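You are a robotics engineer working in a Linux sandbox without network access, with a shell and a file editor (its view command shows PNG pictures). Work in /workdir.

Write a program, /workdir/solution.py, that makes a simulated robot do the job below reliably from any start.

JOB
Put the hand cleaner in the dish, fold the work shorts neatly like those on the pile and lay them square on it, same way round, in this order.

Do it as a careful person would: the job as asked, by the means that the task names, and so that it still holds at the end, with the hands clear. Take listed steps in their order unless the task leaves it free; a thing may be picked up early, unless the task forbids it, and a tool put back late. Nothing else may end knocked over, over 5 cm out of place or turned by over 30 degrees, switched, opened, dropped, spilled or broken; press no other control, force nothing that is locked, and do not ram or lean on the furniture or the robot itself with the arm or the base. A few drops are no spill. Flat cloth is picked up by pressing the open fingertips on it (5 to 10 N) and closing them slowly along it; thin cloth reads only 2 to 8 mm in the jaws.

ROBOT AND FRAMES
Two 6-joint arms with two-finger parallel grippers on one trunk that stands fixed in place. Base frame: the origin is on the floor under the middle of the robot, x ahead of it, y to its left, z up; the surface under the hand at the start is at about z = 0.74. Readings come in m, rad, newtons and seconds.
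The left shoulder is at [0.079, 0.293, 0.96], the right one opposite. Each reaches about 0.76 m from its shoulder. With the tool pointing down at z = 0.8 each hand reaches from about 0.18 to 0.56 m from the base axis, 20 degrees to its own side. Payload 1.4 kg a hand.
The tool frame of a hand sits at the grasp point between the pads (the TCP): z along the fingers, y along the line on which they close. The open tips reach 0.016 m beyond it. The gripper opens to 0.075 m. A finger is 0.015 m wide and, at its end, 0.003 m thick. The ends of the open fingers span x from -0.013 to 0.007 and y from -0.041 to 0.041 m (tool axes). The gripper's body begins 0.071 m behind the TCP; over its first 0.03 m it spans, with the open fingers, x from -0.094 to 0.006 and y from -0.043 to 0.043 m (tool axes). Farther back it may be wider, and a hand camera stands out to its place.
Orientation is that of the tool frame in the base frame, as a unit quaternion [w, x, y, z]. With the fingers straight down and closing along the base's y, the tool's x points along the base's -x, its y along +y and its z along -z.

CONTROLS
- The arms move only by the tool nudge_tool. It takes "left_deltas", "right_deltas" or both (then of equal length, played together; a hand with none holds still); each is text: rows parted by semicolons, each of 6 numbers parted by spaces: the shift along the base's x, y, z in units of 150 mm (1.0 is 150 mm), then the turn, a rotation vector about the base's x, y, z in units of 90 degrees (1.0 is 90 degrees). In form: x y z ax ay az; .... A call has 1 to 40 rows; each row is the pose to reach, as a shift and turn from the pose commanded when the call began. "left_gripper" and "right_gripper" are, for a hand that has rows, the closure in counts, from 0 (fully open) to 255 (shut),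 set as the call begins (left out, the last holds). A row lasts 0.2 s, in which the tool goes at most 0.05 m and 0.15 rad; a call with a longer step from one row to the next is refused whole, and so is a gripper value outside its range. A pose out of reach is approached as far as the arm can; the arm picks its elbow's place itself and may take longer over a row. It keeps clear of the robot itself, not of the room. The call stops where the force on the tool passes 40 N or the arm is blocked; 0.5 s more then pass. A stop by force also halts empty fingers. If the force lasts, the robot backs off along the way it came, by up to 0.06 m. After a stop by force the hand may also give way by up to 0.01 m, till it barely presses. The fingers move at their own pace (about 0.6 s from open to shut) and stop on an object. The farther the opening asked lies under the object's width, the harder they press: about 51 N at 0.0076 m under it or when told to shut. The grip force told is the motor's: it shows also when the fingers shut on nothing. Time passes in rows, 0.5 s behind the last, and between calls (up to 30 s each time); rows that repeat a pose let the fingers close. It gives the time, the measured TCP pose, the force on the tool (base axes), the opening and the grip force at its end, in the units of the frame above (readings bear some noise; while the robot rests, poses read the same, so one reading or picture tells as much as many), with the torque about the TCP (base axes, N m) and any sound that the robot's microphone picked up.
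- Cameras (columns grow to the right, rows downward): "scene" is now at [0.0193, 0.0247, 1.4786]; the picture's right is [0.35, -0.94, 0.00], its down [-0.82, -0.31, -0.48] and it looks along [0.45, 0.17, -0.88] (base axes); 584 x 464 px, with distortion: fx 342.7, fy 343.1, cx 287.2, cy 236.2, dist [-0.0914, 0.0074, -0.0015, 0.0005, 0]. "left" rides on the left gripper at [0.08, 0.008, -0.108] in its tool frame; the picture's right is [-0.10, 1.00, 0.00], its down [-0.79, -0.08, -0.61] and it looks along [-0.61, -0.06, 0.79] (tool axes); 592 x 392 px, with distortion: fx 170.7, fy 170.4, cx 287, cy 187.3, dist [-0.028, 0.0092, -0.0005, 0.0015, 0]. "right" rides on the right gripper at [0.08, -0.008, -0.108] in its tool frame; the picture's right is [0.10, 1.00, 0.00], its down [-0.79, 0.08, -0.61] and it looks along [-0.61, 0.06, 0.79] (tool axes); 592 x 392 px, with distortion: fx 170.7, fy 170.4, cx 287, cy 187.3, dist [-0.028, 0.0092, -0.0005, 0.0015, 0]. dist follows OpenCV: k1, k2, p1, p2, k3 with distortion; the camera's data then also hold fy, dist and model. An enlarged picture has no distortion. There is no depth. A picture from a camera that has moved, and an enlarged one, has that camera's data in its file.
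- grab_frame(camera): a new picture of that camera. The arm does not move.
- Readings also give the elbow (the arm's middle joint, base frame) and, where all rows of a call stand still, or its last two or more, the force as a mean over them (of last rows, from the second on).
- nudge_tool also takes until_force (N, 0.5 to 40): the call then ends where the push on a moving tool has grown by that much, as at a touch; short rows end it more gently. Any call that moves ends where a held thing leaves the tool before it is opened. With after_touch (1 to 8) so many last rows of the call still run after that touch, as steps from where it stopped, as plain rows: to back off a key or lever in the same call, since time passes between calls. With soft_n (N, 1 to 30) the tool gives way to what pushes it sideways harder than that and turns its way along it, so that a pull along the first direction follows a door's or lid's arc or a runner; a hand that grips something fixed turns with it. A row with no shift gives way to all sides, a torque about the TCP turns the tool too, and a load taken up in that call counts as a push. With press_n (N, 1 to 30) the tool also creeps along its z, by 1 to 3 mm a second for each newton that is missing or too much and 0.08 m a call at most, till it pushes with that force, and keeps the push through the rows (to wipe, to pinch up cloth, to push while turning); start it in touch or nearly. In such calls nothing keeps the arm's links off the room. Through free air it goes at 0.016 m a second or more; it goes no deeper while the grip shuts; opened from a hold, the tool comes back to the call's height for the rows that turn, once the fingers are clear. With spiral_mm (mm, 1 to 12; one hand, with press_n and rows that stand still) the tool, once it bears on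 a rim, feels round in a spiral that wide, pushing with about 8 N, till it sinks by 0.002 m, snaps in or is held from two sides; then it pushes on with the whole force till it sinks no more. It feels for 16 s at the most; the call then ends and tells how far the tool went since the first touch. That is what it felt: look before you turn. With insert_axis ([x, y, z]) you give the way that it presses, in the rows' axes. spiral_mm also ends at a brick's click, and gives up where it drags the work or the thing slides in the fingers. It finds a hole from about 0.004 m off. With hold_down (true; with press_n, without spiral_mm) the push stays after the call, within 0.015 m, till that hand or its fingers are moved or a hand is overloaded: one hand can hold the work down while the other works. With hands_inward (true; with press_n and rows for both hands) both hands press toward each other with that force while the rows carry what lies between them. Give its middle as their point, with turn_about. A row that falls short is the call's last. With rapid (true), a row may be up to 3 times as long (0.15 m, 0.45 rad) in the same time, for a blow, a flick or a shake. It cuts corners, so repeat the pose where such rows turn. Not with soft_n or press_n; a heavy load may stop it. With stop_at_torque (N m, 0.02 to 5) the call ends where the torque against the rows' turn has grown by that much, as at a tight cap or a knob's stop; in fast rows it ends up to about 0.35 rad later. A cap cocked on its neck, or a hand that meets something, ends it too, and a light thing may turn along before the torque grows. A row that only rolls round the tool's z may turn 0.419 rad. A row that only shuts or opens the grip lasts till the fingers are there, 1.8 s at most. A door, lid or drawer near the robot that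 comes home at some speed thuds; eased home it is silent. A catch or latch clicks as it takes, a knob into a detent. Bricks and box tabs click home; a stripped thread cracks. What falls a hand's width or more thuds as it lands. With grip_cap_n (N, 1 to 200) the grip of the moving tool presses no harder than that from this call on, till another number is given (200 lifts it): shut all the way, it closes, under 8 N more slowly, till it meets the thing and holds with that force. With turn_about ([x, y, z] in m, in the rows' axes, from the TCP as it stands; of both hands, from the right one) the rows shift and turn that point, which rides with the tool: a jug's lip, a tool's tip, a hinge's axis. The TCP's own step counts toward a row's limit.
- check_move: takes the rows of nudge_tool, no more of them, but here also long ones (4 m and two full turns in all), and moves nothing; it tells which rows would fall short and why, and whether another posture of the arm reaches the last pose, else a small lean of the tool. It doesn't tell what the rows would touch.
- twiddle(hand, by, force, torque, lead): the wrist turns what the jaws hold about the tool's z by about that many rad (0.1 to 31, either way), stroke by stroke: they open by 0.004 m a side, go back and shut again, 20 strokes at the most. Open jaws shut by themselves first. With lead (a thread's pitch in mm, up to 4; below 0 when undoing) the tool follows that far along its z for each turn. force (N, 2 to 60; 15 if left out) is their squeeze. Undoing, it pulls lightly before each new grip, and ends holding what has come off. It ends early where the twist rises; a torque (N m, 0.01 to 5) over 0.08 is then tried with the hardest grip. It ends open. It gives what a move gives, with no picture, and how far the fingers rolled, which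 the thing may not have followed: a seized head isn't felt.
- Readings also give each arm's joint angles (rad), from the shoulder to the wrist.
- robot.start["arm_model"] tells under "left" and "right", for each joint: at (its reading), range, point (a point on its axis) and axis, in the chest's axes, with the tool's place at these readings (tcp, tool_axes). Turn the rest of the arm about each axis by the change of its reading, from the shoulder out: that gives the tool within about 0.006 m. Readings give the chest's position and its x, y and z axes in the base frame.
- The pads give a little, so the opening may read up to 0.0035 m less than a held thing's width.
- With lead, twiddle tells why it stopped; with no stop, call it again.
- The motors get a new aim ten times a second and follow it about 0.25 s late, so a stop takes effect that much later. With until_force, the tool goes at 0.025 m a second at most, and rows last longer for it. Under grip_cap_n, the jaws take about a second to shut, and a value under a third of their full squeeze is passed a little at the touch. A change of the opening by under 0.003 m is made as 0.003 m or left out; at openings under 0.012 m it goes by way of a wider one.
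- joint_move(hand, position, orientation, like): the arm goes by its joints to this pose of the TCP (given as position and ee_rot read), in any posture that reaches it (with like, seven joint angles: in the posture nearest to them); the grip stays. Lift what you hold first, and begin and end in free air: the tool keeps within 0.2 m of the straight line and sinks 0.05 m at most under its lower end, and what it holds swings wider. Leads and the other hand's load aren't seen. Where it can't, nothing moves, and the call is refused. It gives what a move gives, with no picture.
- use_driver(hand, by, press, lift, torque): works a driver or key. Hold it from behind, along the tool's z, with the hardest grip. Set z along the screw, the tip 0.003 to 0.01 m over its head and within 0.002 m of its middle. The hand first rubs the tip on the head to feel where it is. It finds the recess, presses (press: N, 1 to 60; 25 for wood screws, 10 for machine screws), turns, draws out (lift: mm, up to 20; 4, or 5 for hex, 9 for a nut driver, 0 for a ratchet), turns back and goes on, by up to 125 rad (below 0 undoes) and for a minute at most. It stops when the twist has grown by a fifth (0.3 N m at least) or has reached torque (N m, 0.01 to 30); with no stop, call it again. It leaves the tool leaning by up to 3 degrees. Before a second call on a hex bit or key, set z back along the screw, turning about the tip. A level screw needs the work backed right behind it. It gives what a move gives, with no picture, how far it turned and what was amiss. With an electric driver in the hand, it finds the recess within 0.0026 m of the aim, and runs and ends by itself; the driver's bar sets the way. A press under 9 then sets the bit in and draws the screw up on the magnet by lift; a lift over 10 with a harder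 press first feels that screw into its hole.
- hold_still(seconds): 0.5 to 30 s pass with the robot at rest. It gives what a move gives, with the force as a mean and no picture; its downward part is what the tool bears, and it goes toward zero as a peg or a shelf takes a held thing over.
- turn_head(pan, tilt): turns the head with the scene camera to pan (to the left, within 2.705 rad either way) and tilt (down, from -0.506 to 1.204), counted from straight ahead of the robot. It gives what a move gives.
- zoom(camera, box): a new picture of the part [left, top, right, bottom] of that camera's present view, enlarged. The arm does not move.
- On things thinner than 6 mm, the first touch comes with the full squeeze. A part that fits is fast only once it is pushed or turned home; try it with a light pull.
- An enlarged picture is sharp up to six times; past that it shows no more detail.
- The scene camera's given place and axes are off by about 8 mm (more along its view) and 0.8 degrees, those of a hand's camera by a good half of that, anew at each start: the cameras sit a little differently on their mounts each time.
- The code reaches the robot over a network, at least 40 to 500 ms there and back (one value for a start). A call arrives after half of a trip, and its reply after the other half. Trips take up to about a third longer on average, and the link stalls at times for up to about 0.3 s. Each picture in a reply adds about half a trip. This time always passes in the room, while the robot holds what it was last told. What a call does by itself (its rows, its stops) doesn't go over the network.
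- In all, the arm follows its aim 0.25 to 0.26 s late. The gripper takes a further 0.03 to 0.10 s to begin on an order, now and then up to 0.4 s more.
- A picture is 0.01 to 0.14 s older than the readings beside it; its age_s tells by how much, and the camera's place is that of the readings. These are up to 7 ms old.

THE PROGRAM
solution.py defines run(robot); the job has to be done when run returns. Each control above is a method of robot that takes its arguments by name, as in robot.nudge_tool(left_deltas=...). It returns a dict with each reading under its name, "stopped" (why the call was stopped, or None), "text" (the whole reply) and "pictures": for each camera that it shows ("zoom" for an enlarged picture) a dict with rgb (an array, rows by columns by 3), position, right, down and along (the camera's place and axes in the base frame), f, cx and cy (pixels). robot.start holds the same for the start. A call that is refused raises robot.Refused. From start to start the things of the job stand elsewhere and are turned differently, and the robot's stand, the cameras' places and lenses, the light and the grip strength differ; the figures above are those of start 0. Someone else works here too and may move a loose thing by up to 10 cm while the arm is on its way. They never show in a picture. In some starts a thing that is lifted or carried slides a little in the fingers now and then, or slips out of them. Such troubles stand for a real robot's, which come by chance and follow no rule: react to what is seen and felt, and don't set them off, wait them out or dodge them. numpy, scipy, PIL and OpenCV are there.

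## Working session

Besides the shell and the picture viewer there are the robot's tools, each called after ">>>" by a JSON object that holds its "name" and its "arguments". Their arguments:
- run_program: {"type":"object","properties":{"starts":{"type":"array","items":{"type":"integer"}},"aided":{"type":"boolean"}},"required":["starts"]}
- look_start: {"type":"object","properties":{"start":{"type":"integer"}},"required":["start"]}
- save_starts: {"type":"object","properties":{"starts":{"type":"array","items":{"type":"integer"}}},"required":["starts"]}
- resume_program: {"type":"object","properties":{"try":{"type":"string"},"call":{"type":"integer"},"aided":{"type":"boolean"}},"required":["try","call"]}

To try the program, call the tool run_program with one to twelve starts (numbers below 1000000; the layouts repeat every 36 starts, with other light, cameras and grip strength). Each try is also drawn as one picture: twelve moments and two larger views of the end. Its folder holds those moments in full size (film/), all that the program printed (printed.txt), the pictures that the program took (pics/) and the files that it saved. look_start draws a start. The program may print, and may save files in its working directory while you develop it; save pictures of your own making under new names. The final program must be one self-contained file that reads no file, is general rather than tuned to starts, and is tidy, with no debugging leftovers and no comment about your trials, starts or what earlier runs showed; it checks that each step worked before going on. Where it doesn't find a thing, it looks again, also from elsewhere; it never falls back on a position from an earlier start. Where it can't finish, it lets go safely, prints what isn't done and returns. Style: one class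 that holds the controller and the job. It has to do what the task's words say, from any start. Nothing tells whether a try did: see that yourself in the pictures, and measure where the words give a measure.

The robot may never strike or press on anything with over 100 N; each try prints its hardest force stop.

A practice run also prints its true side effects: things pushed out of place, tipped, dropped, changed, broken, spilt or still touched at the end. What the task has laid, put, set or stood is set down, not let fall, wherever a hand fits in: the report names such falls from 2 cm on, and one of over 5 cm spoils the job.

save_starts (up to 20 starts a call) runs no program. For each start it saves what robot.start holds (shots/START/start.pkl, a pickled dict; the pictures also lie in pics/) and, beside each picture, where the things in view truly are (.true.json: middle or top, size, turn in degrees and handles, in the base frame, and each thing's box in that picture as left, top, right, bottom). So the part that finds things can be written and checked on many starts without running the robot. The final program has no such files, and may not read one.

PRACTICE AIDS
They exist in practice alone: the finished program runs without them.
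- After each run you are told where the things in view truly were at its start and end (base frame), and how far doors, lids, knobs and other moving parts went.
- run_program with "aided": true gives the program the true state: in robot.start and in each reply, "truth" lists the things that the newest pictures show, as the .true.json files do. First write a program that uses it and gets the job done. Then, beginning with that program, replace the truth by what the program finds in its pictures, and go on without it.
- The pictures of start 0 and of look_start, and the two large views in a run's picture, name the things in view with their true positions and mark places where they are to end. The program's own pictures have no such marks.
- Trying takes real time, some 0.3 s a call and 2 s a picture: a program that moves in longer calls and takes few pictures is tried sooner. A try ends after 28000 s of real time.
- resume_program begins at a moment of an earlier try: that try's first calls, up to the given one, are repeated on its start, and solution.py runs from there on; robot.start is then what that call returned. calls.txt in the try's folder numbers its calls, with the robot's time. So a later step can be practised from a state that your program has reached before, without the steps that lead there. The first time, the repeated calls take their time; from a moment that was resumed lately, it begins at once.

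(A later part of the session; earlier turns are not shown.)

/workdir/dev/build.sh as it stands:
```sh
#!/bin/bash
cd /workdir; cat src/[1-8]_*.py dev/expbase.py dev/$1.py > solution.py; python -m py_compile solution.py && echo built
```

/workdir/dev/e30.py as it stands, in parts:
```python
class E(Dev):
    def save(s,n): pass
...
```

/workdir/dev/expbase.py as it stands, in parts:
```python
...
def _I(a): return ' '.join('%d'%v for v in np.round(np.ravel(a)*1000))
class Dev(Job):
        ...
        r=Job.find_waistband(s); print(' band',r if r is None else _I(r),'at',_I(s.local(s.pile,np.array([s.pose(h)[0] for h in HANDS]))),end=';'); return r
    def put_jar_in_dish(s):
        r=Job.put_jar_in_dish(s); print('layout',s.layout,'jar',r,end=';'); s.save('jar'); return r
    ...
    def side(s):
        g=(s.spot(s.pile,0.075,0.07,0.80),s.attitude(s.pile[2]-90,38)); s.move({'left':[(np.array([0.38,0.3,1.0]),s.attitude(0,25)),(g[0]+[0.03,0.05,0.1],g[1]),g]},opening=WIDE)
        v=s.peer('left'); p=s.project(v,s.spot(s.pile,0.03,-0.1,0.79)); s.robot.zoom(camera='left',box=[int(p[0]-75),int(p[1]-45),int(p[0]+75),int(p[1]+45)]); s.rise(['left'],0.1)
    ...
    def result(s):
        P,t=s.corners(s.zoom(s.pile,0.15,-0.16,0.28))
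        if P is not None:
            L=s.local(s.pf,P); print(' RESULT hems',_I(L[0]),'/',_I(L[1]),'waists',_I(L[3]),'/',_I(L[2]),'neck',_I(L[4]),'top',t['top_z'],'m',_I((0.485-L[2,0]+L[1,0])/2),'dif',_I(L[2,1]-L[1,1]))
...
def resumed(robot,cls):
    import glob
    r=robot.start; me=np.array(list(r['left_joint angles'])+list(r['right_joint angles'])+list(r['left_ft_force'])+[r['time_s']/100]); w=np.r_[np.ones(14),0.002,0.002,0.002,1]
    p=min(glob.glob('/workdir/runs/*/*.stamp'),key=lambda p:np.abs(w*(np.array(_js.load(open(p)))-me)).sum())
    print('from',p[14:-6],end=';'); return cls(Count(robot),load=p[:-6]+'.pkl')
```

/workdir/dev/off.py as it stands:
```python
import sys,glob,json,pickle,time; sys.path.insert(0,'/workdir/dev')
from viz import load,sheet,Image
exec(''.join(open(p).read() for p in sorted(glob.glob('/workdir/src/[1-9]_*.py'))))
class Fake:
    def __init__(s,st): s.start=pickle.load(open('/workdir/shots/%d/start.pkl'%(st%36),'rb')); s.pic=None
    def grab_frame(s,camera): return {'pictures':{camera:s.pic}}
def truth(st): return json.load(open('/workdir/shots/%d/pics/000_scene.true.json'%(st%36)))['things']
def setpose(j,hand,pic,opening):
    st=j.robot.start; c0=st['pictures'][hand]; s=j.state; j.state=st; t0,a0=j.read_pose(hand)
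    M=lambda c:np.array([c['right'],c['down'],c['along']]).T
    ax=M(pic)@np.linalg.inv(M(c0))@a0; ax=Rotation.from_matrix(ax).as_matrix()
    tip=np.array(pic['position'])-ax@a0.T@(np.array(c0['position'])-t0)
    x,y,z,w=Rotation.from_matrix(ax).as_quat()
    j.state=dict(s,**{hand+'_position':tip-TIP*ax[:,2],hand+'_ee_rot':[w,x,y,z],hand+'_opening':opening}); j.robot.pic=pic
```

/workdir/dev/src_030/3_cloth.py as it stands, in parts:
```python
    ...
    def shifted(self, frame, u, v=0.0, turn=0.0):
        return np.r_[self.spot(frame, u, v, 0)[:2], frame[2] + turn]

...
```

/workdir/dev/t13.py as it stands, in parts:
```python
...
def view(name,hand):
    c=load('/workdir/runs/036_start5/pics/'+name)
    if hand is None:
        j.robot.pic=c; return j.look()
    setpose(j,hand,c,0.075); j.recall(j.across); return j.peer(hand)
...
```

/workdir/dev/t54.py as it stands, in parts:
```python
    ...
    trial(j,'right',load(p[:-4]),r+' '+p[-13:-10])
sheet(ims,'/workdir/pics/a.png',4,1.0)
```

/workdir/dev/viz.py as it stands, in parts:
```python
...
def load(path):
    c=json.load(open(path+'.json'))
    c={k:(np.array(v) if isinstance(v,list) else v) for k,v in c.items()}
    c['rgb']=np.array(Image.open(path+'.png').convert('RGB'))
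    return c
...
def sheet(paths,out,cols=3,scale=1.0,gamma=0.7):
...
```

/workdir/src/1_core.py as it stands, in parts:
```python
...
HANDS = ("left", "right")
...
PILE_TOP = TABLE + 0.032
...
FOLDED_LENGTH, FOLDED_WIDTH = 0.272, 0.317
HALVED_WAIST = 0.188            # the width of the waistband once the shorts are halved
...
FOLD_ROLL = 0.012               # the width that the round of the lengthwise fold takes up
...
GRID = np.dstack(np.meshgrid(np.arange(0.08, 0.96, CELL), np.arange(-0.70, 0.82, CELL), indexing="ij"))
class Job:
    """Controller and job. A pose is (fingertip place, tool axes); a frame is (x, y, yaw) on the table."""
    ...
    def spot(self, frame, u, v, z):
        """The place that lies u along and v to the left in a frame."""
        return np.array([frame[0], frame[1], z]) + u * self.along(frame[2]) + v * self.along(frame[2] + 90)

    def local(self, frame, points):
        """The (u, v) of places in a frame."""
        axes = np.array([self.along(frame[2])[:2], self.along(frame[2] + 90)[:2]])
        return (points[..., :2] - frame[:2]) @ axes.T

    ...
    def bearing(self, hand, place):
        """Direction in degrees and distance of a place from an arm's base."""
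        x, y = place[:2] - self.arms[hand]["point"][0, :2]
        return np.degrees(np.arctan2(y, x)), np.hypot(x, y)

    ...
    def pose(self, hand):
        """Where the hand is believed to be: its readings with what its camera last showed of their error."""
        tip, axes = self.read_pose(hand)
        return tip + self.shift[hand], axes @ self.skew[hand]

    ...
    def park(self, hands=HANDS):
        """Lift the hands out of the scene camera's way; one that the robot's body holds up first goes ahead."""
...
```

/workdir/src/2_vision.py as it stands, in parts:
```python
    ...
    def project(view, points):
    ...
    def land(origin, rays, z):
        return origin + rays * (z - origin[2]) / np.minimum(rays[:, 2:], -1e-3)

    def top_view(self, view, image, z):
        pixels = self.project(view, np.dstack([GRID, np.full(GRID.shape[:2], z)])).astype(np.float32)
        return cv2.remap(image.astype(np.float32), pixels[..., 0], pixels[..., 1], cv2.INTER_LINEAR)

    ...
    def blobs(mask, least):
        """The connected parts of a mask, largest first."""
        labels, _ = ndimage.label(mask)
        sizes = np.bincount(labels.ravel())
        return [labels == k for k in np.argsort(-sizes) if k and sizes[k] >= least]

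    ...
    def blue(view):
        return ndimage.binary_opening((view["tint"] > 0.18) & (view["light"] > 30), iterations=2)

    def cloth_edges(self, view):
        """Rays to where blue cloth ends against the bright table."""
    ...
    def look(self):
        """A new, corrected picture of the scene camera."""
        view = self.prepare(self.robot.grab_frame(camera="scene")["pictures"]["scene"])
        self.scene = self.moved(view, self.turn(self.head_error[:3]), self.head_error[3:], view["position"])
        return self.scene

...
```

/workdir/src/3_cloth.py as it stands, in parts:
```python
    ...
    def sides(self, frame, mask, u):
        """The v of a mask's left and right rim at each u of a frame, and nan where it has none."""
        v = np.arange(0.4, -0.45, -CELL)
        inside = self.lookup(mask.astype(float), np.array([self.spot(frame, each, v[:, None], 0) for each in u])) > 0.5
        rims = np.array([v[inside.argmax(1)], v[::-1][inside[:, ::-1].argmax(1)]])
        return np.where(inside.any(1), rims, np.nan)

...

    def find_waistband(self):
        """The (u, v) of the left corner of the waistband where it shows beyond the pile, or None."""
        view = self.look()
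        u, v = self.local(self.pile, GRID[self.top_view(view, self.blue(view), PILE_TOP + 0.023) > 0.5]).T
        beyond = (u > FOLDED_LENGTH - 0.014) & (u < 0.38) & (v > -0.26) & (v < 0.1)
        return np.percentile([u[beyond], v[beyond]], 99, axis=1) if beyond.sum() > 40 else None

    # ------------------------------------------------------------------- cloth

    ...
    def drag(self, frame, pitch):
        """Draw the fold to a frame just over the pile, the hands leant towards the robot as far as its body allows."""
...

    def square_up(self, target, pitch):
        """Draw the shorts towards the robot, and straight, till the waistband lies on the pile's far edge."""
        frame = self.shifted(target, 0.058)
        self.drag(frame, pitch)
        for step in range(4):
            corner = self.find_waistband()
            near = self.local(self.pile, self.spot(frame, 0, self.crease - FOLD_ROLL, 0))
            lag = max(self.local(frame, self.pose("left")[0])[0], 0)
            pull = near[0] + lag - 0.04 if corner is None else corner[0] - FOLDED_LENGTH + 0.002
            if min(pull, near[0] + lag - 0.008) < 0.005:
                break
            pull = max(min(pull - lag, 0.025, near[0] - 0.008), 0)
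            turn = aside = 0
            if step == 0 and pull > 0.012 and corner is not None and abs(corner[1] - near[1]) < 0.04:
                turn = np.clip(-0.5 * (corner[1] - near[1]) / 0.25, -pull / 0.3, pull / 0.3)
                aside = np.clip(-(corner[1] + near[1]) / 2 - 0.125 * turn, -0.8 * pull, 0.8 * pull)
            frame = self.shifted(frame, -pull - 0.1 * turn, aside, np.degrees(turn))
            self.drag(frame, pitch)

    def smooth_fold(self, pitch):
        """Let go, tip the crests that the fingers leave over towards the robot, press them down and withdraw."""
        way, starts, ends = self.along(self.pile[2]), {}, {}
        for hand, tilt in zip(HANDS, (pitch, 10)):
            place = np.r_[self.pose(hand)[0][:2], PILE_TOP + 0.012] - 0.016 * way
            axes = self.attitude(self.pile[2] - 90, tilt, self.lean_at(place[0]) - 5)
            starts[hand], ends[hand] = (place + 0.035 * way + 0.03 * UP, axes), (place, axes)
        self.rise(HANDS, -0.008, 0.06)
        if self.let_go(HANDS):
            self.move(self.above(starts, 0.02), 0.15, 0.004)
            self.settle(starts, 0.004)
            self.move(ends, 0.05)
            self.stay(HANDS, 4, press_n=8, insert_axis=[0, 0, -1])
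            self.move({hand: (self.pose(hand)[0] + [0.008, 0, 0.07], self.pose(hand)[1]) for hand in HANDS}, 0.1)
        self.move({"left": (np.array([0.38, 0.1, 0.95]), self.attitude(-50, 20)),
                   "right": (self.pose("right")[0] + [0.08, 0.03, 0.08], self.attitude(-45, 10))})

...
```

>>> {"name": "resume_program", "arguments": {"try": "107_start62", "call": 82, "aided": true}}

```text
start 62: the program ran to its end; ended at 154 s after 46 calls; force stops 0; side effects: none; picture: runs/110_start62/film.png
truly, at the start (base frame, m): hand cleaner middle [0.372, -0.281, 0.798], turned -93.0 degrees; dish top [0.62, -0.234, 0.744], turned -112.0 degrees; blue work shorts middle [0.468, 0.19, 0.743], its own corners (two of the hem, then the upper outer ends) [[0.214, 0.494, 0.746], [0.247, -0.139, 0.746], [0.72, 0.004, 0.747], [0.699, 0.397, 0.751]], the middle of its top edge [0.71, 0.202, 0.742], 100% lying open; folded blue shorts middle [0.374, -0.325, 0.764], turned -91.0 degrees; folded blue shorts middle [0.354, -0.325, 0.748], turned -94.0 degrees
truly, at the end (base frame, m): hand cleaner middle [0.618, -0.242, 0.77], turned -64.0 degrees; dish top [0.62, -0.233, 0.744], turned -112.0 degrees; blue work shorts middle [0.366, -0.308, 0.78], its own corners (two of the hem, then the upper outer ends) [[0.398, -0.497, 0.757], [0.43, -0.491, 0.769], [0.521, -0.367, 0.774], [0.512, -0.365, 0.793]], the middle of its top edge [0.518, -0.176, 0.789], 32% lying open
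from 107_start62/draped;
 draped   hands 103 -42 93 -245 hems 170 -322 / 210 -327 waist 305 -212 neck 332 -28
 75       hands 81 -42 76 -242 hems 171 -322 / 213 -324 waist 304 -204 neck 318 -22
 58       hands 64 -40 61 -239 hems 172 -324 / 214 -315 waist 302 -190 neck 299 -5
 aside-12 hands 60 -51 59 -251 hems 175 -323 / 218 -315 waist 302 -186 neck 289 0
 pull 8   hands 58 -52 55 -252 hems 176 -323 / 219 -315 waist 303 -186 neck 287 1
 turn-3   hands 55 -53 43 -253 hems 176 -327 / 212 -320 waist 297 -191 neck 283 -3
 pull 8   hands 48 -52 34 -252 hems 170 -329 / 201 -324 waist 288 -197 neck 278 -9
 end      hands 154 514 170 -178 hems 166 -330 / 198 -323 waist 287 -197 neck 280 -7
```

>>> {"name": "resume_program", "arguments": {"try": "107_start61", "call": 127, "aided": true}}

```text
start 61: the program ran to its end; ended at 211 s after 43 calls; force stops 0; side effects: none; picture: runs/111_start61/film.png
truly, at the start (base frame, m): hand cleaner middle [0.41, -0.282, 0.798], turned -88.0 degrees; dish top [0.719, -0.133, 0.744], turned -68.0 degrees; blue work shorts middle [0.518, 0.19, 0.743], its own corners (two of the hem, then the upper outer ends) [[0.264, 0.494, 0.746], [0.297, -0.139, 0.746], [0.77, 0.004, 0.747], [0.749, 0.396, 0.751]], the middle of its top edge [0.76, 0.202, 0.742], 100% lying open; folded blue shorts middle [0.416, -0.326, 0.764], turned -86.0 degrees; folded blue shorts middle [0.397, -0.327, 0.748], turned -89.0 degrees
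truly, at the end (base frame, m): hand cleaner middle [0.715, -0.137, 0.77], turned -87.0 degrees; dish top [0.719, -0.133, 0.744], turned -68.0 degrees; blue work shorts middle [0.402, -0.308, 0.78], its own corners (two of the hem, then the upper outer ends) [[0.485, -0.483, 0.764], [0.518, -0.459, 0.761], [0.555, -0.33, 0.774], [0.547, -0.345, 0.789]], the middle of its top edge [0.517, -0.152, 0.791], 33% lying open; folded blue shorts middle [0.416, -0.325, 0.764], turned -86.0 degrees
from 107_start61/draped;
 draped   hands 107 -27 95 -258 hems 226 -303 / 273 -283 waist 309 -159 neck 295 21
 75       hands 84 -28 79 -255 hems 228 -306 / 268 -278 waist 308 -156 neck 285 26
 58       hands 69 -27 63 -254 hems 221 -308 / 256 -278 waist 299 -154 neck 270 27
 aside-12 hands 64 -38 60 -264 hems 218 -307 / 252 -278 waist 294 -153 neck 258 26
 pull 8   hands 60 -40 55 -266 hems 218 -309 / 251 -281 waist 292 -155 neck 254 24
 turn-3   hands 57 -39 41 -265 hems 205 -317 / 240 -291 waist 284 -165 neck 254 15
 pull 8   hands 52 -39 33 -266 hems 197 -320 / 231 -298 waist 277 -172 neck 253 8
 end      hands 172 519 125 -185 hems 197 -319 / 231 -298 waist 277 -172 neck 252 9
```

```bash
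cd /workdir/dev; cat > t57.py <<'E'
from off import *
import re,os
ims=[];R=[]
for p in sorted(glob.glob('/workdir/runs/*/square.pkl')):
    if int(p.split('/')[3][:3])<85: continue
    t=open(os.path.dirname(p)+'/printed.txt').read(); m=re.search(r'RESULT hems (\S+) (\S+) / (\S+) (\S+) waists (\S+) (\S+) / (\S+) (\S+) neck (\S+) (\S+)',t)
    if not m: continue
    T=np.array(m.groups(),float); j=Job.__new__(Job); j.__dict__.update(pickle.load(open(p,'rb'))); view=j.scene
    u,v=j.local(j.pile,j.land(view['position'],j.cloth_edges(view),PILE_TOP+0.023)).T
    far=(u>0.24)&(u<0.38)&(v<-0.025)&(v>-0.15)
    if far.sum()<20: print(p,'none'); continue
    line=np.polyfit(v[far],u[far],1); d=u-np.polyval(line,v)
    left=v[(np.abs(d+0.004)<0.008)&(v<0.06)]; right=v[(np.abs(d+0.006)<0.01)&(v>-0.24)]
    off=j.local(j.pf,j.spot(j.pile,0.27,0,0))-[0.27,0]
    R.append([np.polyval(line,0)*1000,np.polyval(line,-0.188)*1000,left.max()*1000,right.min()*1000,*(off*1000),T[8],T[4],T[6],T[9],T[5],T[7],min(T[1],T[3])])
    print(p[14:-11],'seen uL %d uR %d vL %d vR %d | frame %d %d | true neck u %d top %d low %d neck v %d  wv %d %d hem %d'%tuple(R[-1]))
R=np.array(R); np.save('/tmp/R.npy',R)
for name,x in (('slope',R[:,1]-R[:,0]),('vL',R[:,2]),('vR',R[:,3])):
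    c=np.polyfit(x,R[:,9],1); print(name,c,np.std(R[:,9]-np.polyval(c,x)),'of',R[:,9].std())
print('frame',R[:,4:6].mean(0),R[:,4:6].std(0))
E
python t57.py
```

```text
090_start17 seen uL 262 uR 272 vL 8 vR -175 | frame 20 11 | true neck u 266 top 275 low 284 neck v 9  wv -176 -183 hem -304
090_start20 seen uL 289 uR 269 vL -27 vR -207 | frame -1 -13 | true neck u 270 top 260 low 254 neck v -15  wv -181 -213 hem -343
090_start21 seen uL 249 uR 276 vL 17 vR -170 | frame 9 -3 | true neck u 289 top 331 low 287 neck v 247  wv 65 68 hem -42
090_start24 seen uL 262 uR 250 vL 5 vR -196 | frame 11 -4 | true neck u 259 top 258 low 266 neck v -8  wv -195 -206 hem -319
090_start26 seen uL 287 uR 278 vL -29 vR -207 | frame 8 -11 | true neck u 276 top 264 low 280 neck v -10  wv -194 -202 hem -340
090_start3 seen uL 274 uR 258 vL -11 vR -201 | frame 8 4 | true neck u 271 top 263 low 275 neck v -14  wv -204 -202 hem -324
090_start4 seen uL 268 uR 255 vL -5 vR -198 | frame -4 11 | true neck u 266 top 264 low 278 neck v -6  wv -196 -192 hem -314
090_start5 seen uL 264 uR 265 vL 4 vR -193 | frame 10 7 | true neck u 266 top 266 low 272 neck v -6  wv -192 -203 hem -315
091_start17 seen uL 251 uR 268 vL 15 vR -176 | frame 19 12 | true neck u 255 top 266 low 279 neck v 14  wv -177 -175 hem -302
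091_start20 seen uL 302 uR 274 vL -15 vR -206 | frame 0 -14 | true neck u 280 top 263 low 277 neck v 0  wv -186 -195 hem -327
091_start21 seen uL 262 uR 265 vL 10 vR -179 | frame 10 -4 | true neck u 269 top 258 low 272 neck v 4  wv -184 -187 hem -288
091_start24 seen uL 268 uR 262 vL -4 vR -192 | frame 12 -4 | true neck u 266 top 267 low 284 neck v -2  wv -191 -192 hem -308
091_start26 seen uL 273 uR 260 vL 0 vR -190 | frame 8 -12 | true neck u 275 top 258 low 270 neck v -3  wv -183 -200 hem -322
091_start3 seen uL 265 uR 276 vL 5 vR -189 | frame 7 6 | true neck u 270 top 266 low 286 neck v -2  wv -196 -178 hem -301
094_start14 seen uL 269 uR 254 vL -1 vR -188 | frame 12 4 | true neck u 265 top 252 low 256 neck v 3  wv -174 -195 hem -313
094_start16 seen uL 263 uR 244 vL 2 vR -196 | frame 13 -16 | true neck u 266 top 242 low 260 neck v -6  wv -194 -196 hem -304
/workdir/runs/094_start20/square.pkl none
094_start21 seen uL 270 uR 265 vL 6 vR -184 | frame 8 -1 | true neck u 273 top 267 low 279 neck v 5  wv -180 -192 hem -285
094_start26 seen uL 264 uR 254 vL 2 vR -191 | frame 8 -12 | true neck u 263 top 246 low 265 neck v 1  wv -185 -182 hem -309
094_start32 seen uL 257 uR 259 vL 7 vR -225 | frame 2 1 | true neck u 268 top 230 low 258 neck v -49  wv -237 -233 hem -289
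095_start36 seen uL 267 uR 261 vL 0 vR -188 | frame 6 -1 | true neck u 268 top 272 low 279 neck v 3  wv -184 -186 hem -326
095_start37 seen uL 271 uR 250 vL -1 vR -191 | frame 6 -2 | true neck u 273 top 246 low 266 neck v -3  wv -190 -193 hem -306
095_start38 seen uL 269 uR 271 vL 3 vR -190 | frame 9 -2 | true neck u 272 top 275 low 279 neck v 0  wv -192 -190 hem -303
095_start42 seen uL 275 uR 265 vL -5 vR -197 | frame 3 -7 | true neck u 277 top 266 low 263 neck v -9  wv -194 -198 hem -318
095_start44 seen uL 256 uR 250 vL 4 vR -186 | frame 3 -1 | true neck u 252 top 232 low 248 neck v 12  wv -170 -185 hem -312
095_start45 seen uL 271 uR 268 vL 1 vR -194 | frame 14 -4 | true neck u 273 top 275 low 281 neck v -3  wv -197 -187 hem -307
095_start47 seen uL 267 uR 258 vL 2 vR -193 | frame 6 -14 | true neck u 266 top 259 low 276 neck v 3  wv -189 -187 hem -304
101_start37 seen uL 274 uR 257 vL 3 vR -192 | frame 5 -2 | true neck u 278 top 263 low 268 neck v -1  wv -193 -188 hem -300
101_start43 seen uL 263 uR 261 vL 8 vR -179 | frame 2 7 | true neck u 270 top 260 low 276 neck v 7  wv -184 -185 hem -323
101_start44 seen uL 266 uR 271 vL 14 vR -176 | frame 3 -1 | true neck u 276 top 268 low 284 neck v 13  wv -167 -186 hem -314
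101_start45 seen uL 268 uR 263 vL -4 vR -201 | frame 17 -6 | true neck u 262 top 265 low 279 neck v -6  wv -175 -204 hem -311
101_start49 seen uL 278 uR 260 vL -10 vR -208 | frame 5 1 | true neck u 280 top 264 low 273 neck v -18  wv -185 -216 hem -299
101_start51 seen uL 272 uR 271 vL 5 vR -190 | frame 0 -6 | true neck u 276 top 276 low 285 neck v -2  wv -194 -188 hem -305
101_start58 seen uL 266 uR 275 vL 9 vR -187 | frame 11 6 | true neck u 273 top 275 low 288 neck v 5  wv -188 -179 hem -289
101_start65 seen uL 279 uR 248 vL -72 vR -142 | frame 17 5 | true neck u 273 top 260 low 276 neck v 2  wv -187 -190 hem -303
107_start49 seen uL 264 uR 254 vL 4 vR -190 | frame 6 1 | true neck u 267 top 260 low 265 neck v 2  wv -189 -186 hem -289
107_start58 seen uL 252 uR 268 vL 16 vR -179 | frame 12 7 | true neck u 258 top 268 low 274 neck v 12  wv -179 -174 hem -304
107_start59 seen uL 248 uR 274 vL 24 vR -172 | frame 15 -3 | true neck u 259 top 272 low 276 neck v 20  wv -172 -168 hem -309
107_start60 seen uL 260 uR 267 vL 12 vR -190 | frame 10 2 | true neck u 270 top 272 low 283 neck v 5  wv -191 -174 hem -319
107_start61 seen uL 246 uR 276 vL 31 vR -170 | frame 10 0 | true neck u 256 top 274 low 282 neck v 24  wv -171 -157 hem -309
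107_start62 seen uL 262 uR 271 vL 15 vR -172 | frame 5 -7 | true neck u 270 top 273 low 281 neck v 17  wv -172 -174 hem -317
107_start63 seen uL 262 uR 254 vL 2 vR -192 | frame 2 1 | true neck u 262 top 250 low 271 neck v -1  wv -192 -186 hem -309
107_start64 seen uL 261 uR 261 vL 9 vR -179 | frame -1 -2 | true neck u 269 top 261 low 275 neck v 5  wv -181 -189 hem -325
107_start66 seen uL 263 uR 270 vL 10 vR -179 | frame 17 -6 | true neck u 273 top 273 low 273 neck v 7  wv -181 -188 hem -318
107_start67 seen uL 265 uR 259 vL 7 vR -182 | frame 18 5 | true neck u 278 top 263 low 271 neck v 2  wv -187 -190 hem -304
slope [1.28637715 9.97699863] 34.221905108278825 of 38.53132781439663
vL [0.63215321 4.63261701] 37.18912127534986 of 38.53132781439663
vR [  1.23896342 239.66910923] 34.763238554028696 of 38.53132781439663
frame [ 8.61293951 -1.60018999] [5.89375698 7.31532126]
```

```bash
cd /workdir/dev; cat > t58.py <<'E'
from off import *
import re,os
R=[]
for p in sorted(glob.glob('/workdir/runs/*/square.pkl')):
    if int(p.split('/')[3][:3])<85: continue
    t=open(os.path.dirname(p)+'/printed.txt').read(); m=re.search(r'RESULT hems (\S+) (\S+) / (\S+) (\S+) waists (\S+) (\S+) / (\S+) (\S+) neck (\S+) (\S+)',t)
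    if not m: continue
    T=np.array(m.groups(),float); j=Job.__new__(Job); j.__dict__.update(pickle.load(open(p,'rb'))); view=j.scene
    u,v=j.local(j.pile,GRID[j.top_view(view,j.blue(view),PILE_TOP-0.004)>0.5]).T
    pu,pv=j.local(j.pile,GRID[j.pile_mask]).T
    R.append([min(T[1],T[3]),v[(u>0.12)&(u<0.3)].min()*1000,pv.min()*1000,T[9],p[14:-11]])
for r in sorted(R): print('true hem %d seen %d pile %d neck %d %s'%tuple(r))
E
python t58.py
```

```text
true hem -343 seen -338 pile -300 neck -15 090_start20
true hem -340 seen -331 pile -301 neck -10 090_start26
true hem -327 seen -342 pile -298 neck 0 091_start20
true hem -326 seen -336 pile -303 neck 3 095_start36
true hem -325 seen -336 pile -297 neck 5 107_start64
true hem -324 seen -327 pile -301 neck -14 090_start3
true hem -323 seen -325 pile -299 neck 7 101_start43
true hem -322 seen -335 pile -302 neck -3 091_start26
true hem -319 seen -331 pile -302 neck -8 090_start24
true hem -319 seen -324 pile -304 neck 5 107_start60
true hem -318 seen -320 pile -302 neck 7 107_start66
true hem -318 seen -320 pile -301 neck -9 095_start42
true hem -317 seen -322 pile -300 neck 4 094_start20
true hem -317 seen -322 pile -302 neck 17 107_start62
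true hem -315 seen -322 pile -300 neck -6 090_start5
true hem -314 seen -320 pile -302 neck 13 101_start44
true hem -314 seen -319 pile -304 neck -6 090_start4
true hem -313 seen -317 pile -302 neck 3 094_start14
true hem -312 seen -321 pile -302 neck 12 095_start44
true hem -311 seen -321 pile -303 neck -6 101_start45
true hem -309 seen -322 pile -302 neck 20 107_start59
true hem -309 seen -319 pile -304 neck 24 107_start61
true hem -309 seen -318 pile -302 neck -1 107_start63
true hem -309 seen -315 pile -302 neck 1 094_start26
true hem -308 seen -322 pile -302 neck -2 091_start24
true hem -307 seen -316 pile -303 neck -3 095_start45
true hem -306 seen -310 pile -303 neck -3 095_start37
true hem -305 seen -308 pile -297 neck -2 101_start51
true hem -304 seen -314 pile -301 neck 3 095_start47
true hem -304 seen -312 pile -305 neck 2 107_start67
true hem -304 seen -312 pile -301 neck -6 094_start16
true hem -304 seen -310 pile -300 neck 9 090_start17
true hem -304 seen -309 pile -302 neck 12 107_start58
true hem -303 seen -314 pile -301 neck 2 101_start65
true hem -303 seen -309 pile -301 neck 0 095_start38
true hem -302 seen -309 pile -301 neck 14 091_start17
true hem -301 seen -303 pile -302 neck -2 091_start3
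true hem -300 seen -313 pile -302 neck -1 101_start37
true hem -299 seen -305 pile -303 neck -18 101_start49
true hem -289 seen -305 pile -301 neck 2 107_start49
true hem -289 seen -304 pile -302 neck -49 094_start32
true hem -289 seen -303 pile -302 neck 5 101_start58
true hem -288 seen -302 pile -300 neck 4 091_start21
true hem -285 seen -305 pile -301 neck 5 094_start21
true hem -42 seen -302 pile -300 neck 247 090_start21
```

```bash
cd /workdir; cp -r src dev/src_111; python - <<'E'
p='src/3_cloth.py'; s=open(p).read()
a=s.index('    def find_waistband(self):'); b=s.index('    # ------------------------------------------------------------------- cloth')
s=s[:a]+'''    def find_overhang(self):
        """How far the waistband's ends lie beyond the pile's far edge, and the shorts left of its middle, or None."""
        view = self.look()
        cloth = self.blobs(self.blue(view), 500)[:1]
        top, hem = (self.top_view(view, np.any(cloth, 0), PILE_TOP + z) > 0.5 for z in (0.023, 0.006))
        across = np.arange(0.025, 0.15, 0.005)
        far = self.sides(self.shifted(self.pile, 0, 0, -90), top, across)[0]
        if not np.all(far > 0.24):
            return None
        ends = np.polyval(np.polyfit(across, far, 1), [0, HALVED_WAIST])
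        left = self.sides(self.pile, top, [ends[0] - 0.008])[0, 0]
        right = np.nanmin(self.sides(self.pile, hem, np.arange(0.12, 0.26, 0.004))[1])
        return ends - FOLDED_LENGTH + 0.006, np.nan_to_num(left + right + FOLDED_WIDTH) / 2

'''+s[b:]
open(p,'w').write(s)
E
cd dev; cat > t59.py <<'E'
from off import *
import re,os
R=[]
for p in sorted(glob.glob('/workdir/runs/*/square.pkl')):
    if int(p.split('/')[3][:3])<85: continue
    t=open(os.path.dirname(p)+'/printed.txt').read(); m=re.search(r'RESULT hems (\S+) (\S+) / (\S+) (\S+) waists (\S+) (\S+) / (\S+) (\S+) neck (\S+) (\S+)',t)
    if not m: continue
    T=np.array(m.groups(),float); j=Job.__new__(Job); j.__dict__.update(pickle.load(open(p,'rb'))); j.look=lambda:j.scene
    r=j.find_overhang()
    if r is None: print(p,None); continue
    row=[*(r[0]*1000),r[1]*1000,T[8]-272,T[4]-272,T[6]-272,(T[9]+min(T[1],T[3])+317)/2]
    if abs(T[9])<40: R.append(row)
    print(p[14:-11],'seen %d %d  aside %d | true %d %d/%d aside %d'%tuple(row))
R=np.array(R); print('err',(R[:,[0,1,1,2]]-R[:,3:]).mean(0),(R[:,[0,1,1,2]]-R[:,3:]).std(0),R[:,3:].std(0))
E
python t59.py
```

```text
090_start17 seen -6 5  aside 11 | true -6 3/12 aside 11
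090_start20 seen 25 0  aside -21 | true -2 -12/-18 aside -20
090_start21 seen -18 9  aside 19 | true 17 59/15 aside 261
090_start24 seen -3 -18  aside -6 | true -13 -14/-6 aside -5
090_start26 seen 29 4  aside -19 | true 4 -8/8 aside -16
090_start3 seen 9 -10  aside -8 | true -1 -9/3 aside -10
090_start4 seen 2 -13  aside -3 | true -6 -8/6 aside -1
/workdir/runs/090_start5/square.pkl None
091_start17 seen -16 2  aside 14 | true -17 -6/7 aside 14
091_start20 seen 35 7  aside -19 | true 8 -9/5 aside -5
091_start21 seen -5 0  aside 15 | true -3 -14/0 aside 16
091_start24 seen 2 -5  aside -2 | true -6 -5/12 aside 3
091_start26 seen 7 -7  aside -6 | true 3 -14/-2 aside -4
091_start3 seen -1 8  aside 12 | true -2 -6/14 aside 7
094_start14 seen 3 -14  aside 1 | true -7 -20/-16 aside 3
094_start16 seen 0 -25  aside 3 | true -6 -30/-12 aside 3
/workdir/runs/094_start20/square.pkl None
094_start21 seen 2 -2  aside 12 | true 1 -5/7 aside 18
094_start26 seen -3 -12  aside 4 | true -9 -26/-7 aside 4
094_start32 seen 0 -12  aside -11 | true -4 -42/-14 aside -10
095_start36 seen 0 -6  aside -6 | true -4 0/7 aside -3
095_start37 seen 5 -18  aside 4 | true 1 -26/-6 aside 4
095_start38 seen 2 3  aside 8 | true 0 3/7 aside 7
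095_start42 seen 8 -1  aside -1 | true 5 -6/-9 aside -5
095_start44 seen -10 -18  aside 2 | true -20 -40/-24 aside 8
095_start45 seen 4 0  aside 3 | true 1 3/9 aside 3
095_start47 seen 0 -10  aside 4 | true -6 -13/4 aside 8
101_start37 seen 7 -11  aside 7 | true 6 -9/-4 aside 8
/workdir/runs/101_start43/square.pkl None
101_start44 seen 0 2  aside 7 | true 4 -4/12 aside 8
101_start45 seen 0 -3  aside -1 | true -10 -7/7 aside 0
101_start49 seen 10 -7  aside 3 | true 8 -8/1 aside 0
101_start51 seen 4 4  aside 10 | true 4 4/13 aside 5
101_start58 seen 0 8  aside 13 | true 1 3/16 aside 16
/workdir/runs/101_start65/square.pkl None
107_start49 seen 0 -13  aside 11 | true -5 -12/-7 aside 15
107_start58 seen -14 0  aside 13 | true -14 -4/2 aside 12
107_start59 seen -19 8  aside 12 | true -13 0/4 aside 14
107_start60 seen -5 0  aside 5 | true -2 0/11 aside 1
107_start61 seen -20 7  aside 16 | true -16 2/10 aside 16
107_start62 seen -5 4  aside 7 | true -2 1/9 aside 8
107_start63 seen -4 -13  aside 2 | true -10 -22/-1 aside 3
107_start64 seen -5 -6  aside -2 | true -3 -11/3 aside -1
107_start66 seen -3 1  aside 5 | true 1 1/1 aside 3
107_start67 seen 0 -9  aside 6 | true 6 -9/-1 aside 7
err [ 4.23061144  4.39147929 -6.22390533 -0.93589744] [8.06691494 6.13973162 7.1591562  3.51403685] [7.01402746 9.87482471 9.17490216 8.66260715]
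```

```bash
cd /workdir/dev; cat > t60.py <<'E'
from off import *
ims=[]
for n in sys.argv[1:]:
    j=Job.__new__(Job); j.__dict__.update(pickle.load(open('/workdir/runs/%s/square.pkl'%n,'rb'))); c=j.scene
    U,V=np.meshgrid(np.arange(0.40,-0.06,-0.001),np.arange(0.10,-0.38,-0.001),indexing='ij')
    uv=j.project(c,j.spot(j.pile,U[...,None],V[...,None],PILE_TOP+0.023)).astype(np.float32)
    im=cv2.remap(c['rgb'],uv[...,0],uv[...,1],cv2.INTER_LINEAR); im=(255*(im/255.)**0.65).astype(np.uint8)
    m=cv2.remap(j.blue(c).astype(np.uint8),uv[...,0],uv[...,1],cv2.INTER_NEAREST); cs,_=cv2.findContours(m,cv2.RETR_LIST,cv2.CHAIN_APPROX_NONE); cv2.drawContours(im,cs,-1,(0,255,0),1)
    cv2.rectangle(im,(100,400),(417,128),(255,255,0),1); cv2.putText(im,n,(4,14),0,0.5,(255,0,0),1); ims.append(im)
sheet(ims,'/workdir/pics/a.png',3,1.0)
E
python t60.py 090_start5 094_start20 101_start43 101_start65 091_start20 090_start26
```

```text
(no output)
```

View /workdir/pics/a.png

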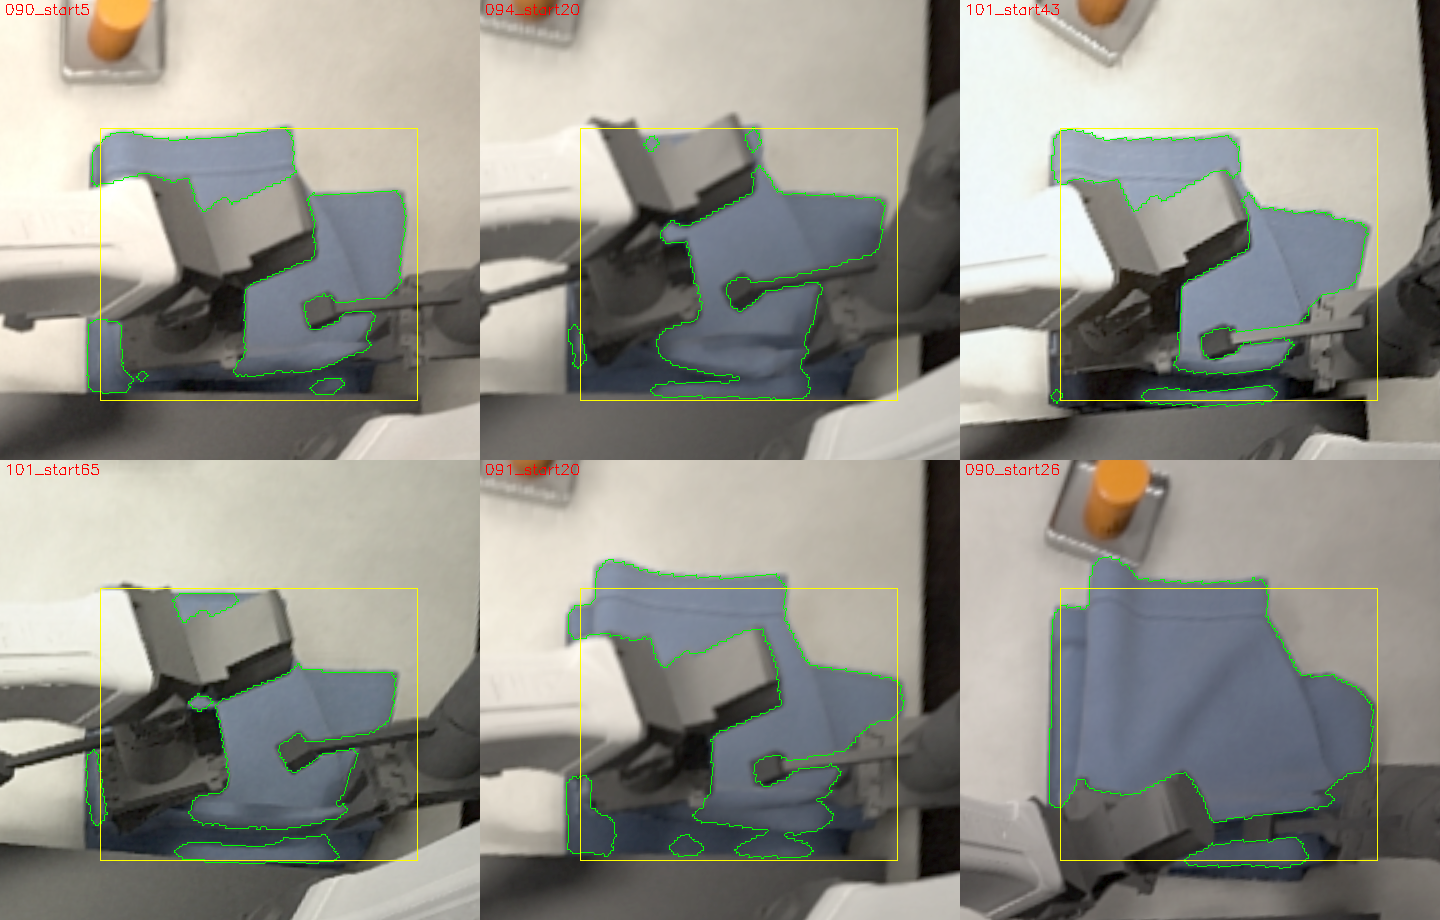

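```bash
cd /workdir; python - <<'E'
p='src/3_cloth.py'; s=open(p).read()
s=s.replace('''        cloth = self.blobs(self.blue(view), 500)[:1]
        top, hem = (self.top_view(view, np.any(cloth, 0), PILE_TOP + z) > 0.5 for z in (0.023, 0.006))
''','''        top, hem = (self.top_view(view, self.blue(view), PILE_TOP + z) > 0.5 for z in (0.023, 0.006))
''')
s=s.replace('''        return ends - FOLDED_LENGTH + 0.006, np.nan_to_num(left + right + FOLDED_WIDTH) / 2
''','''        aside = (left + right + FOLDED_WIDTH) / 2
        return ends - FOLDED_LENGTH + 0.006, aside if 0.28 < left - right < 0.36 else 0
''')
a=s.index('    def square_up(self'); b=s.index('    def smooth_fold')
s=s[:a]+'''    def square_up(self, target, pitch):
        """Draw the shorts towards the robot till the waistband lies on the pile's far edge.

        The hand that draws further swings them to its side.
        """
        goal, rest = np.array([0.061, 0.056]), 0.04
        for _ in range(5):
            self.drag(self.shifted(target, goal[0], 0, np.degrees((goal[1] - goal[0]) / 0.22)), pitch)
            at = self.local(target, np.array([self.pose(hand)[0] for hand in HANDS]))[:, 0]
            beyond, aside = self.find_overhang() or (at - rest, 0)
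            rest = at - beyond
            swing = np.clip(0.9 * aside, -0.012, 0.018)
            pulls = np.clip(beyond.mean() - abs(swing) / 2, 0, 0.018) + np.maximum([-swing, swing], 0)
            pulls = np.maximum(np.min([pulls, beyond + 0.018, at - 0.008], 0), 0)
            if pulls.max() < 0.005:
                break
            goal = at - pulls

'''+s[b:]
open(p,'w').write(s)
p='dev/expbase.py'; s=open(p).read()
a=s.index('    def find_waistband'); b=s.index('    def put_jar_in_dish')
s=s[:a]+'''    def find_overhang(s):
        r=Job.find_overhang(s); print(' over',r if r is None else _I(r[0])+' a'+_I(r[1]),'at',_I(s.local(s.pile,np.array([s.pose(h)[0] for h in HANDS]))),end=';'); return r
'''+s[b:]
open(p,'w').write(s)
E
cat > dev/e31.py <<'E'

class E(Dev):
    def save(s,n): pass
    def go(s):
        target = s.shifted(s.pile, 0, FOLD_ROLL - s.crease - 0.006)
        reach = s.bearing("left", s.spot(target, 0.05, s.grips["left"][1], 0))[1]
        pitch = np.interp(reach, [0.46, 0.6], [15, 36])
        s.square_up(target,pitch); s.smooth_fold(pitch); s.park(); s.result()
def run(robot):
    resumed(robot,E).go()
E
dev/build.sh e31; grep -o "draped [0-9]*" runs/107*/printed.txt
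```

```text
built
runs/107_start49/printed.txt:draped 80
runs/107_start58/printed.txt:draped 82
runs/107_start59/printed.txt:draped 88
runs/107_start60/printed.txt:draped 84
runs/107_start61/printed.txt:draped 127
runs/107_start62/printed.txt:draped 82
runs/107_start63/printed.txt:draped 82
runs/107_start64/printed.txt:draped 80
runs/107_start66/printed.txt:draped 75
runs/107_start67/printed.txt:draped 83
```

>>> {"name": "resume_program", "arguments": {"try": "107_start59", "call": 88, "aided": true}}

```text
start 59: the program ran to its end; ended at 171 s after 32 calls; force stops 0; side effects: none; picture: runs/112_start59/film.png
truly, at the start (base frame, m): hand cleaner middle [0.368, -0.318, 0.798], turned -90.0 degrees; dish top [0.708, -0.249, 0.744], turned -85.0 degrees; blue work shorts middle [0.468, 0.19, 0.743], its own corners (two of the hem, then the upper outer ends) [[0.214, 0.494, 0.746], [0.247, -0.139, 0.746], [0.72, 0.004, 0.747], [0.699, 0.397, 0.751]], the middle of its top edge [0.71, 0.202, 0.742], 100% lying open; folded blue shorts middle [0.372, -0.361, 0.764], turned -88.0 degrees; folded blue shorts middle [0.353, -0.364, 0.748], turned -91.0 degrees
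truly, at the end (base frame, m): hand cleaner middle [0.713, -0.254, 0.77], turned -54.0 degrees; dish top [0.708, -0.249, 0.744], turned -85.0 degrees; blue work shorts middle [0.347, -0.337, 0.781], its own corners (two of the hem, then the upper outer ends) [[0.414, -0.519, 0.77], [0.43, -0.513, 0.781], [0.501, -0.376, 0.776], [0.497, -0.379, 0.794]], the middle of its top edge [0.483, -0.189, 0.788], 32% lying open; folded blue shorts middle [0.372, -0.361, 0.764], turned -88.0 degrees
from 107_start59/draped; over -1 21 a5 at 61 -35 54 -243; over -9 13 a6 at 53 -33 41 -241; over -20 4 a8 at 46 -34 32 -243; over -18 -6 a5 at 43 -35 24 -244; RESULT hems 175 -317 / 192 -312 waists 263 -180 / 267 -177 neck 256 10 top 0.798 m 205 dif 134
```

>>> {"name": "resume_program", "arguments": {"try": "107_start62", "call": 82, "aided": true}}

```text
start 62: the program ran to its end; ended at 150 s after 30 calls; force stops 0; side effects: none; picture: runs/113_start62/film.png
truly, at the start (base frame, m): hand cleaner middle [0.372, -0.281, 0.798], turned -93.0 degrees; dish top [0.62, -0.234, 0.744], turned -112.0 degrees; blue work shorts middle [0.468, 0.19, 0.743], its own corners (two of the hem, then the upper outer ends) [[0.214, 0.494, 0.746], [0.247, -0.139, 0.746], [0.72, 0.004, 0.747], [0.699, 0.397, 0.751]], the middle of its top edge [0.71, 0.202, 0.742], 100% lying open; folded blue shorts middle [0.374, -0.325, 0.764], turned -91.0 degrees; folded blue shorts middle [0.354, -0.325, 0.748], turned -94.0 degrees
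truly, at the end (base frame, m): hand cleaner middle [0.618, -0.242, 0.77], turned -64.0 degrees; dish top [0.62, -0.233, 0.744], turned -112.0 degrees; blue work shorts middle [0.362, -0.292, 0.78], its own corners (two of the hem, then the upper outer ends) [[0.402, -0.487, 0.773], [0.436, -0.472, 0.774], [0.52, -0.343, 0.776], [0.51, -0.341, 0.795]], the middle of its top edge [0.509, -0.153, 0.79], 33% lying open
from 107_start62/draped; over 35 11 a-10 at 61 -36 55 -235; over -3 8 a5 at 32 -34 34 -234; over -4 9 a4 at 33 -34 30 -234; RESULT hems 170 -319 / 204 -304 waists 275 -172 / 285 -173 neck 271 16 top 0.799 m 202 dif 130
```

>>> {"name": "resume_program", "arguments": {"try": "107_start61", "call": 127, "aided": true}}

```text
start 61: the program ran to its end; ended at 206 s after 28 calls; force stops 0; side effects: none; picture: runs/114_start61/film.png
truly, at the start (base frame, m): hand cleaner middle [0.41, -0.282, 0.798], turned -88.0 degrees; dish top [0.719, -0.133, 0.744], turned -68.0 degrees; blue work shorts middle [0.518, 0.19, 0.743], its own corners (two of the hem, then the upper outer ends) [[0.264, 0.494, 0.746], [0.297, -0.139, 0.746], [0.77, 0.004, 0.747], [0.749, 0.396, 0.751]], the middle of its top edge [0.76, 0.202, 0.742], 100% lying open; folded blue shorts middle [0.416, -0.326, 0.764], turned -86.0 degrees; folded blue shorts middle [0.397, -0.327, 0.748], turned -89.0 degrees
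truly, at the end (base frame, m): hand cleaner middle [0.715, -0.137, 0.77], turned -87.0 degrees; dish top [0.719, -0.133, 0.744], turned -68.0 degrees; blue work shorts middle [0.403, -0.3, 0.781], its own corners (two of the hem, then the upper outer ends) [[0.475, -0.483, 0.77], [0.511, -0.459, 0.767], [0.553, -0.332, 0.774], [0.545, -0.346, 0.79]], the middle of its top edge [0.528, -0.151, 0.79], 33% lying open; folded blue shorts middle [0.416, -0.325, 0.764], turned -86.0 degrees
from 107_start61/draped; over -5 22 a18 at 60 -32 55 -260; over -13 7 a11 at 53 -32 33 -259; over -13 -5 a4 at 50 -32 21 -258; RESULT hems 187 -319 / 224 -297 waists 266 -187 / 275 -174 neck 263 9 top 0.795 m 217 dif 124
```

>>> {"name": "resume_program", "arguments": {"try": "107_start49", "call": 80, "aided": true}}

```text
start 49: the program ran to its end; ended at 156 s after 22 calls; force stops 0; side effects: none; picture: runs/115_start49/film.png
truly, at the start (base frame, m): hand cleaner middle [0.322, -0.238, 0.798], turned -92.0 degrees; dish top [0.591, -0.059, 0.744], turned -109.0 degrees; blue work shorts middle [0.427, 0.344, 0.743], its own corners (two of the hem, then the upper outer ends) [[0.161, 0.638, 0.746], [0.22, 0.006, 0.746], [0.686, 0.168, 0.747], [0.649, 0.56, 0.751]], the middle of its top edge [0.668, 0.366, 0.742], 100% lying open; folded blue shorts middle [0.325, -0.282, 0.764], turned -91.0 degrees; folded blue shorts middle [0.305, -0.282, 0.748], turned -94.0 degrees; dish middle [0.591, -0.059, 0.75], turned -109.0 degrees
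truly, at the end (base frame, m): hand cleaner middle [0.589, -0.062, 0.77], turned -44.0 degrees; dish top [0.591, -0.059, 0.744], turned -109.0 degrees; blue work shorts middle [0.312, -0.253, 0.781], its own corners (two of the hem, then the upper outer ends) [[0.372, -0.405, 0.773], [0.387, -0.421, 0.78], [0.453, -0.322, 0.775], [0.449, -0.326, 0.792]], the middle of its top edge [0.466, -0.135, 0.79], 30% lying open; folded blue shorts middle [0.325, -0.282, 0.764], turned -91.0 degrees
from 107_start49/draped; over 22 13 a10 at 62 -35 56 -262; over 11 -11 a5 at 45 -32 29 -257; RESULT hems 188 -280 / 203 -296 waists 264 -200 / 268 -196 neck 277 -9 top 0.801 m 210 dif 100
```

```bash
cd /workdir; sed -i 's/swing = np.clip(0.9 \* aside, -0.012, 0.018)/swing = np.clip(1.3 * aside, -0.008, 0.018)/' src/3_cloth.py; grep -n "swing =" src/3_cloth.py; dev/build.sh f1
```

```text
296:            swing = np.clip(1.3 * aside, -0.008, 0.018)
built
```

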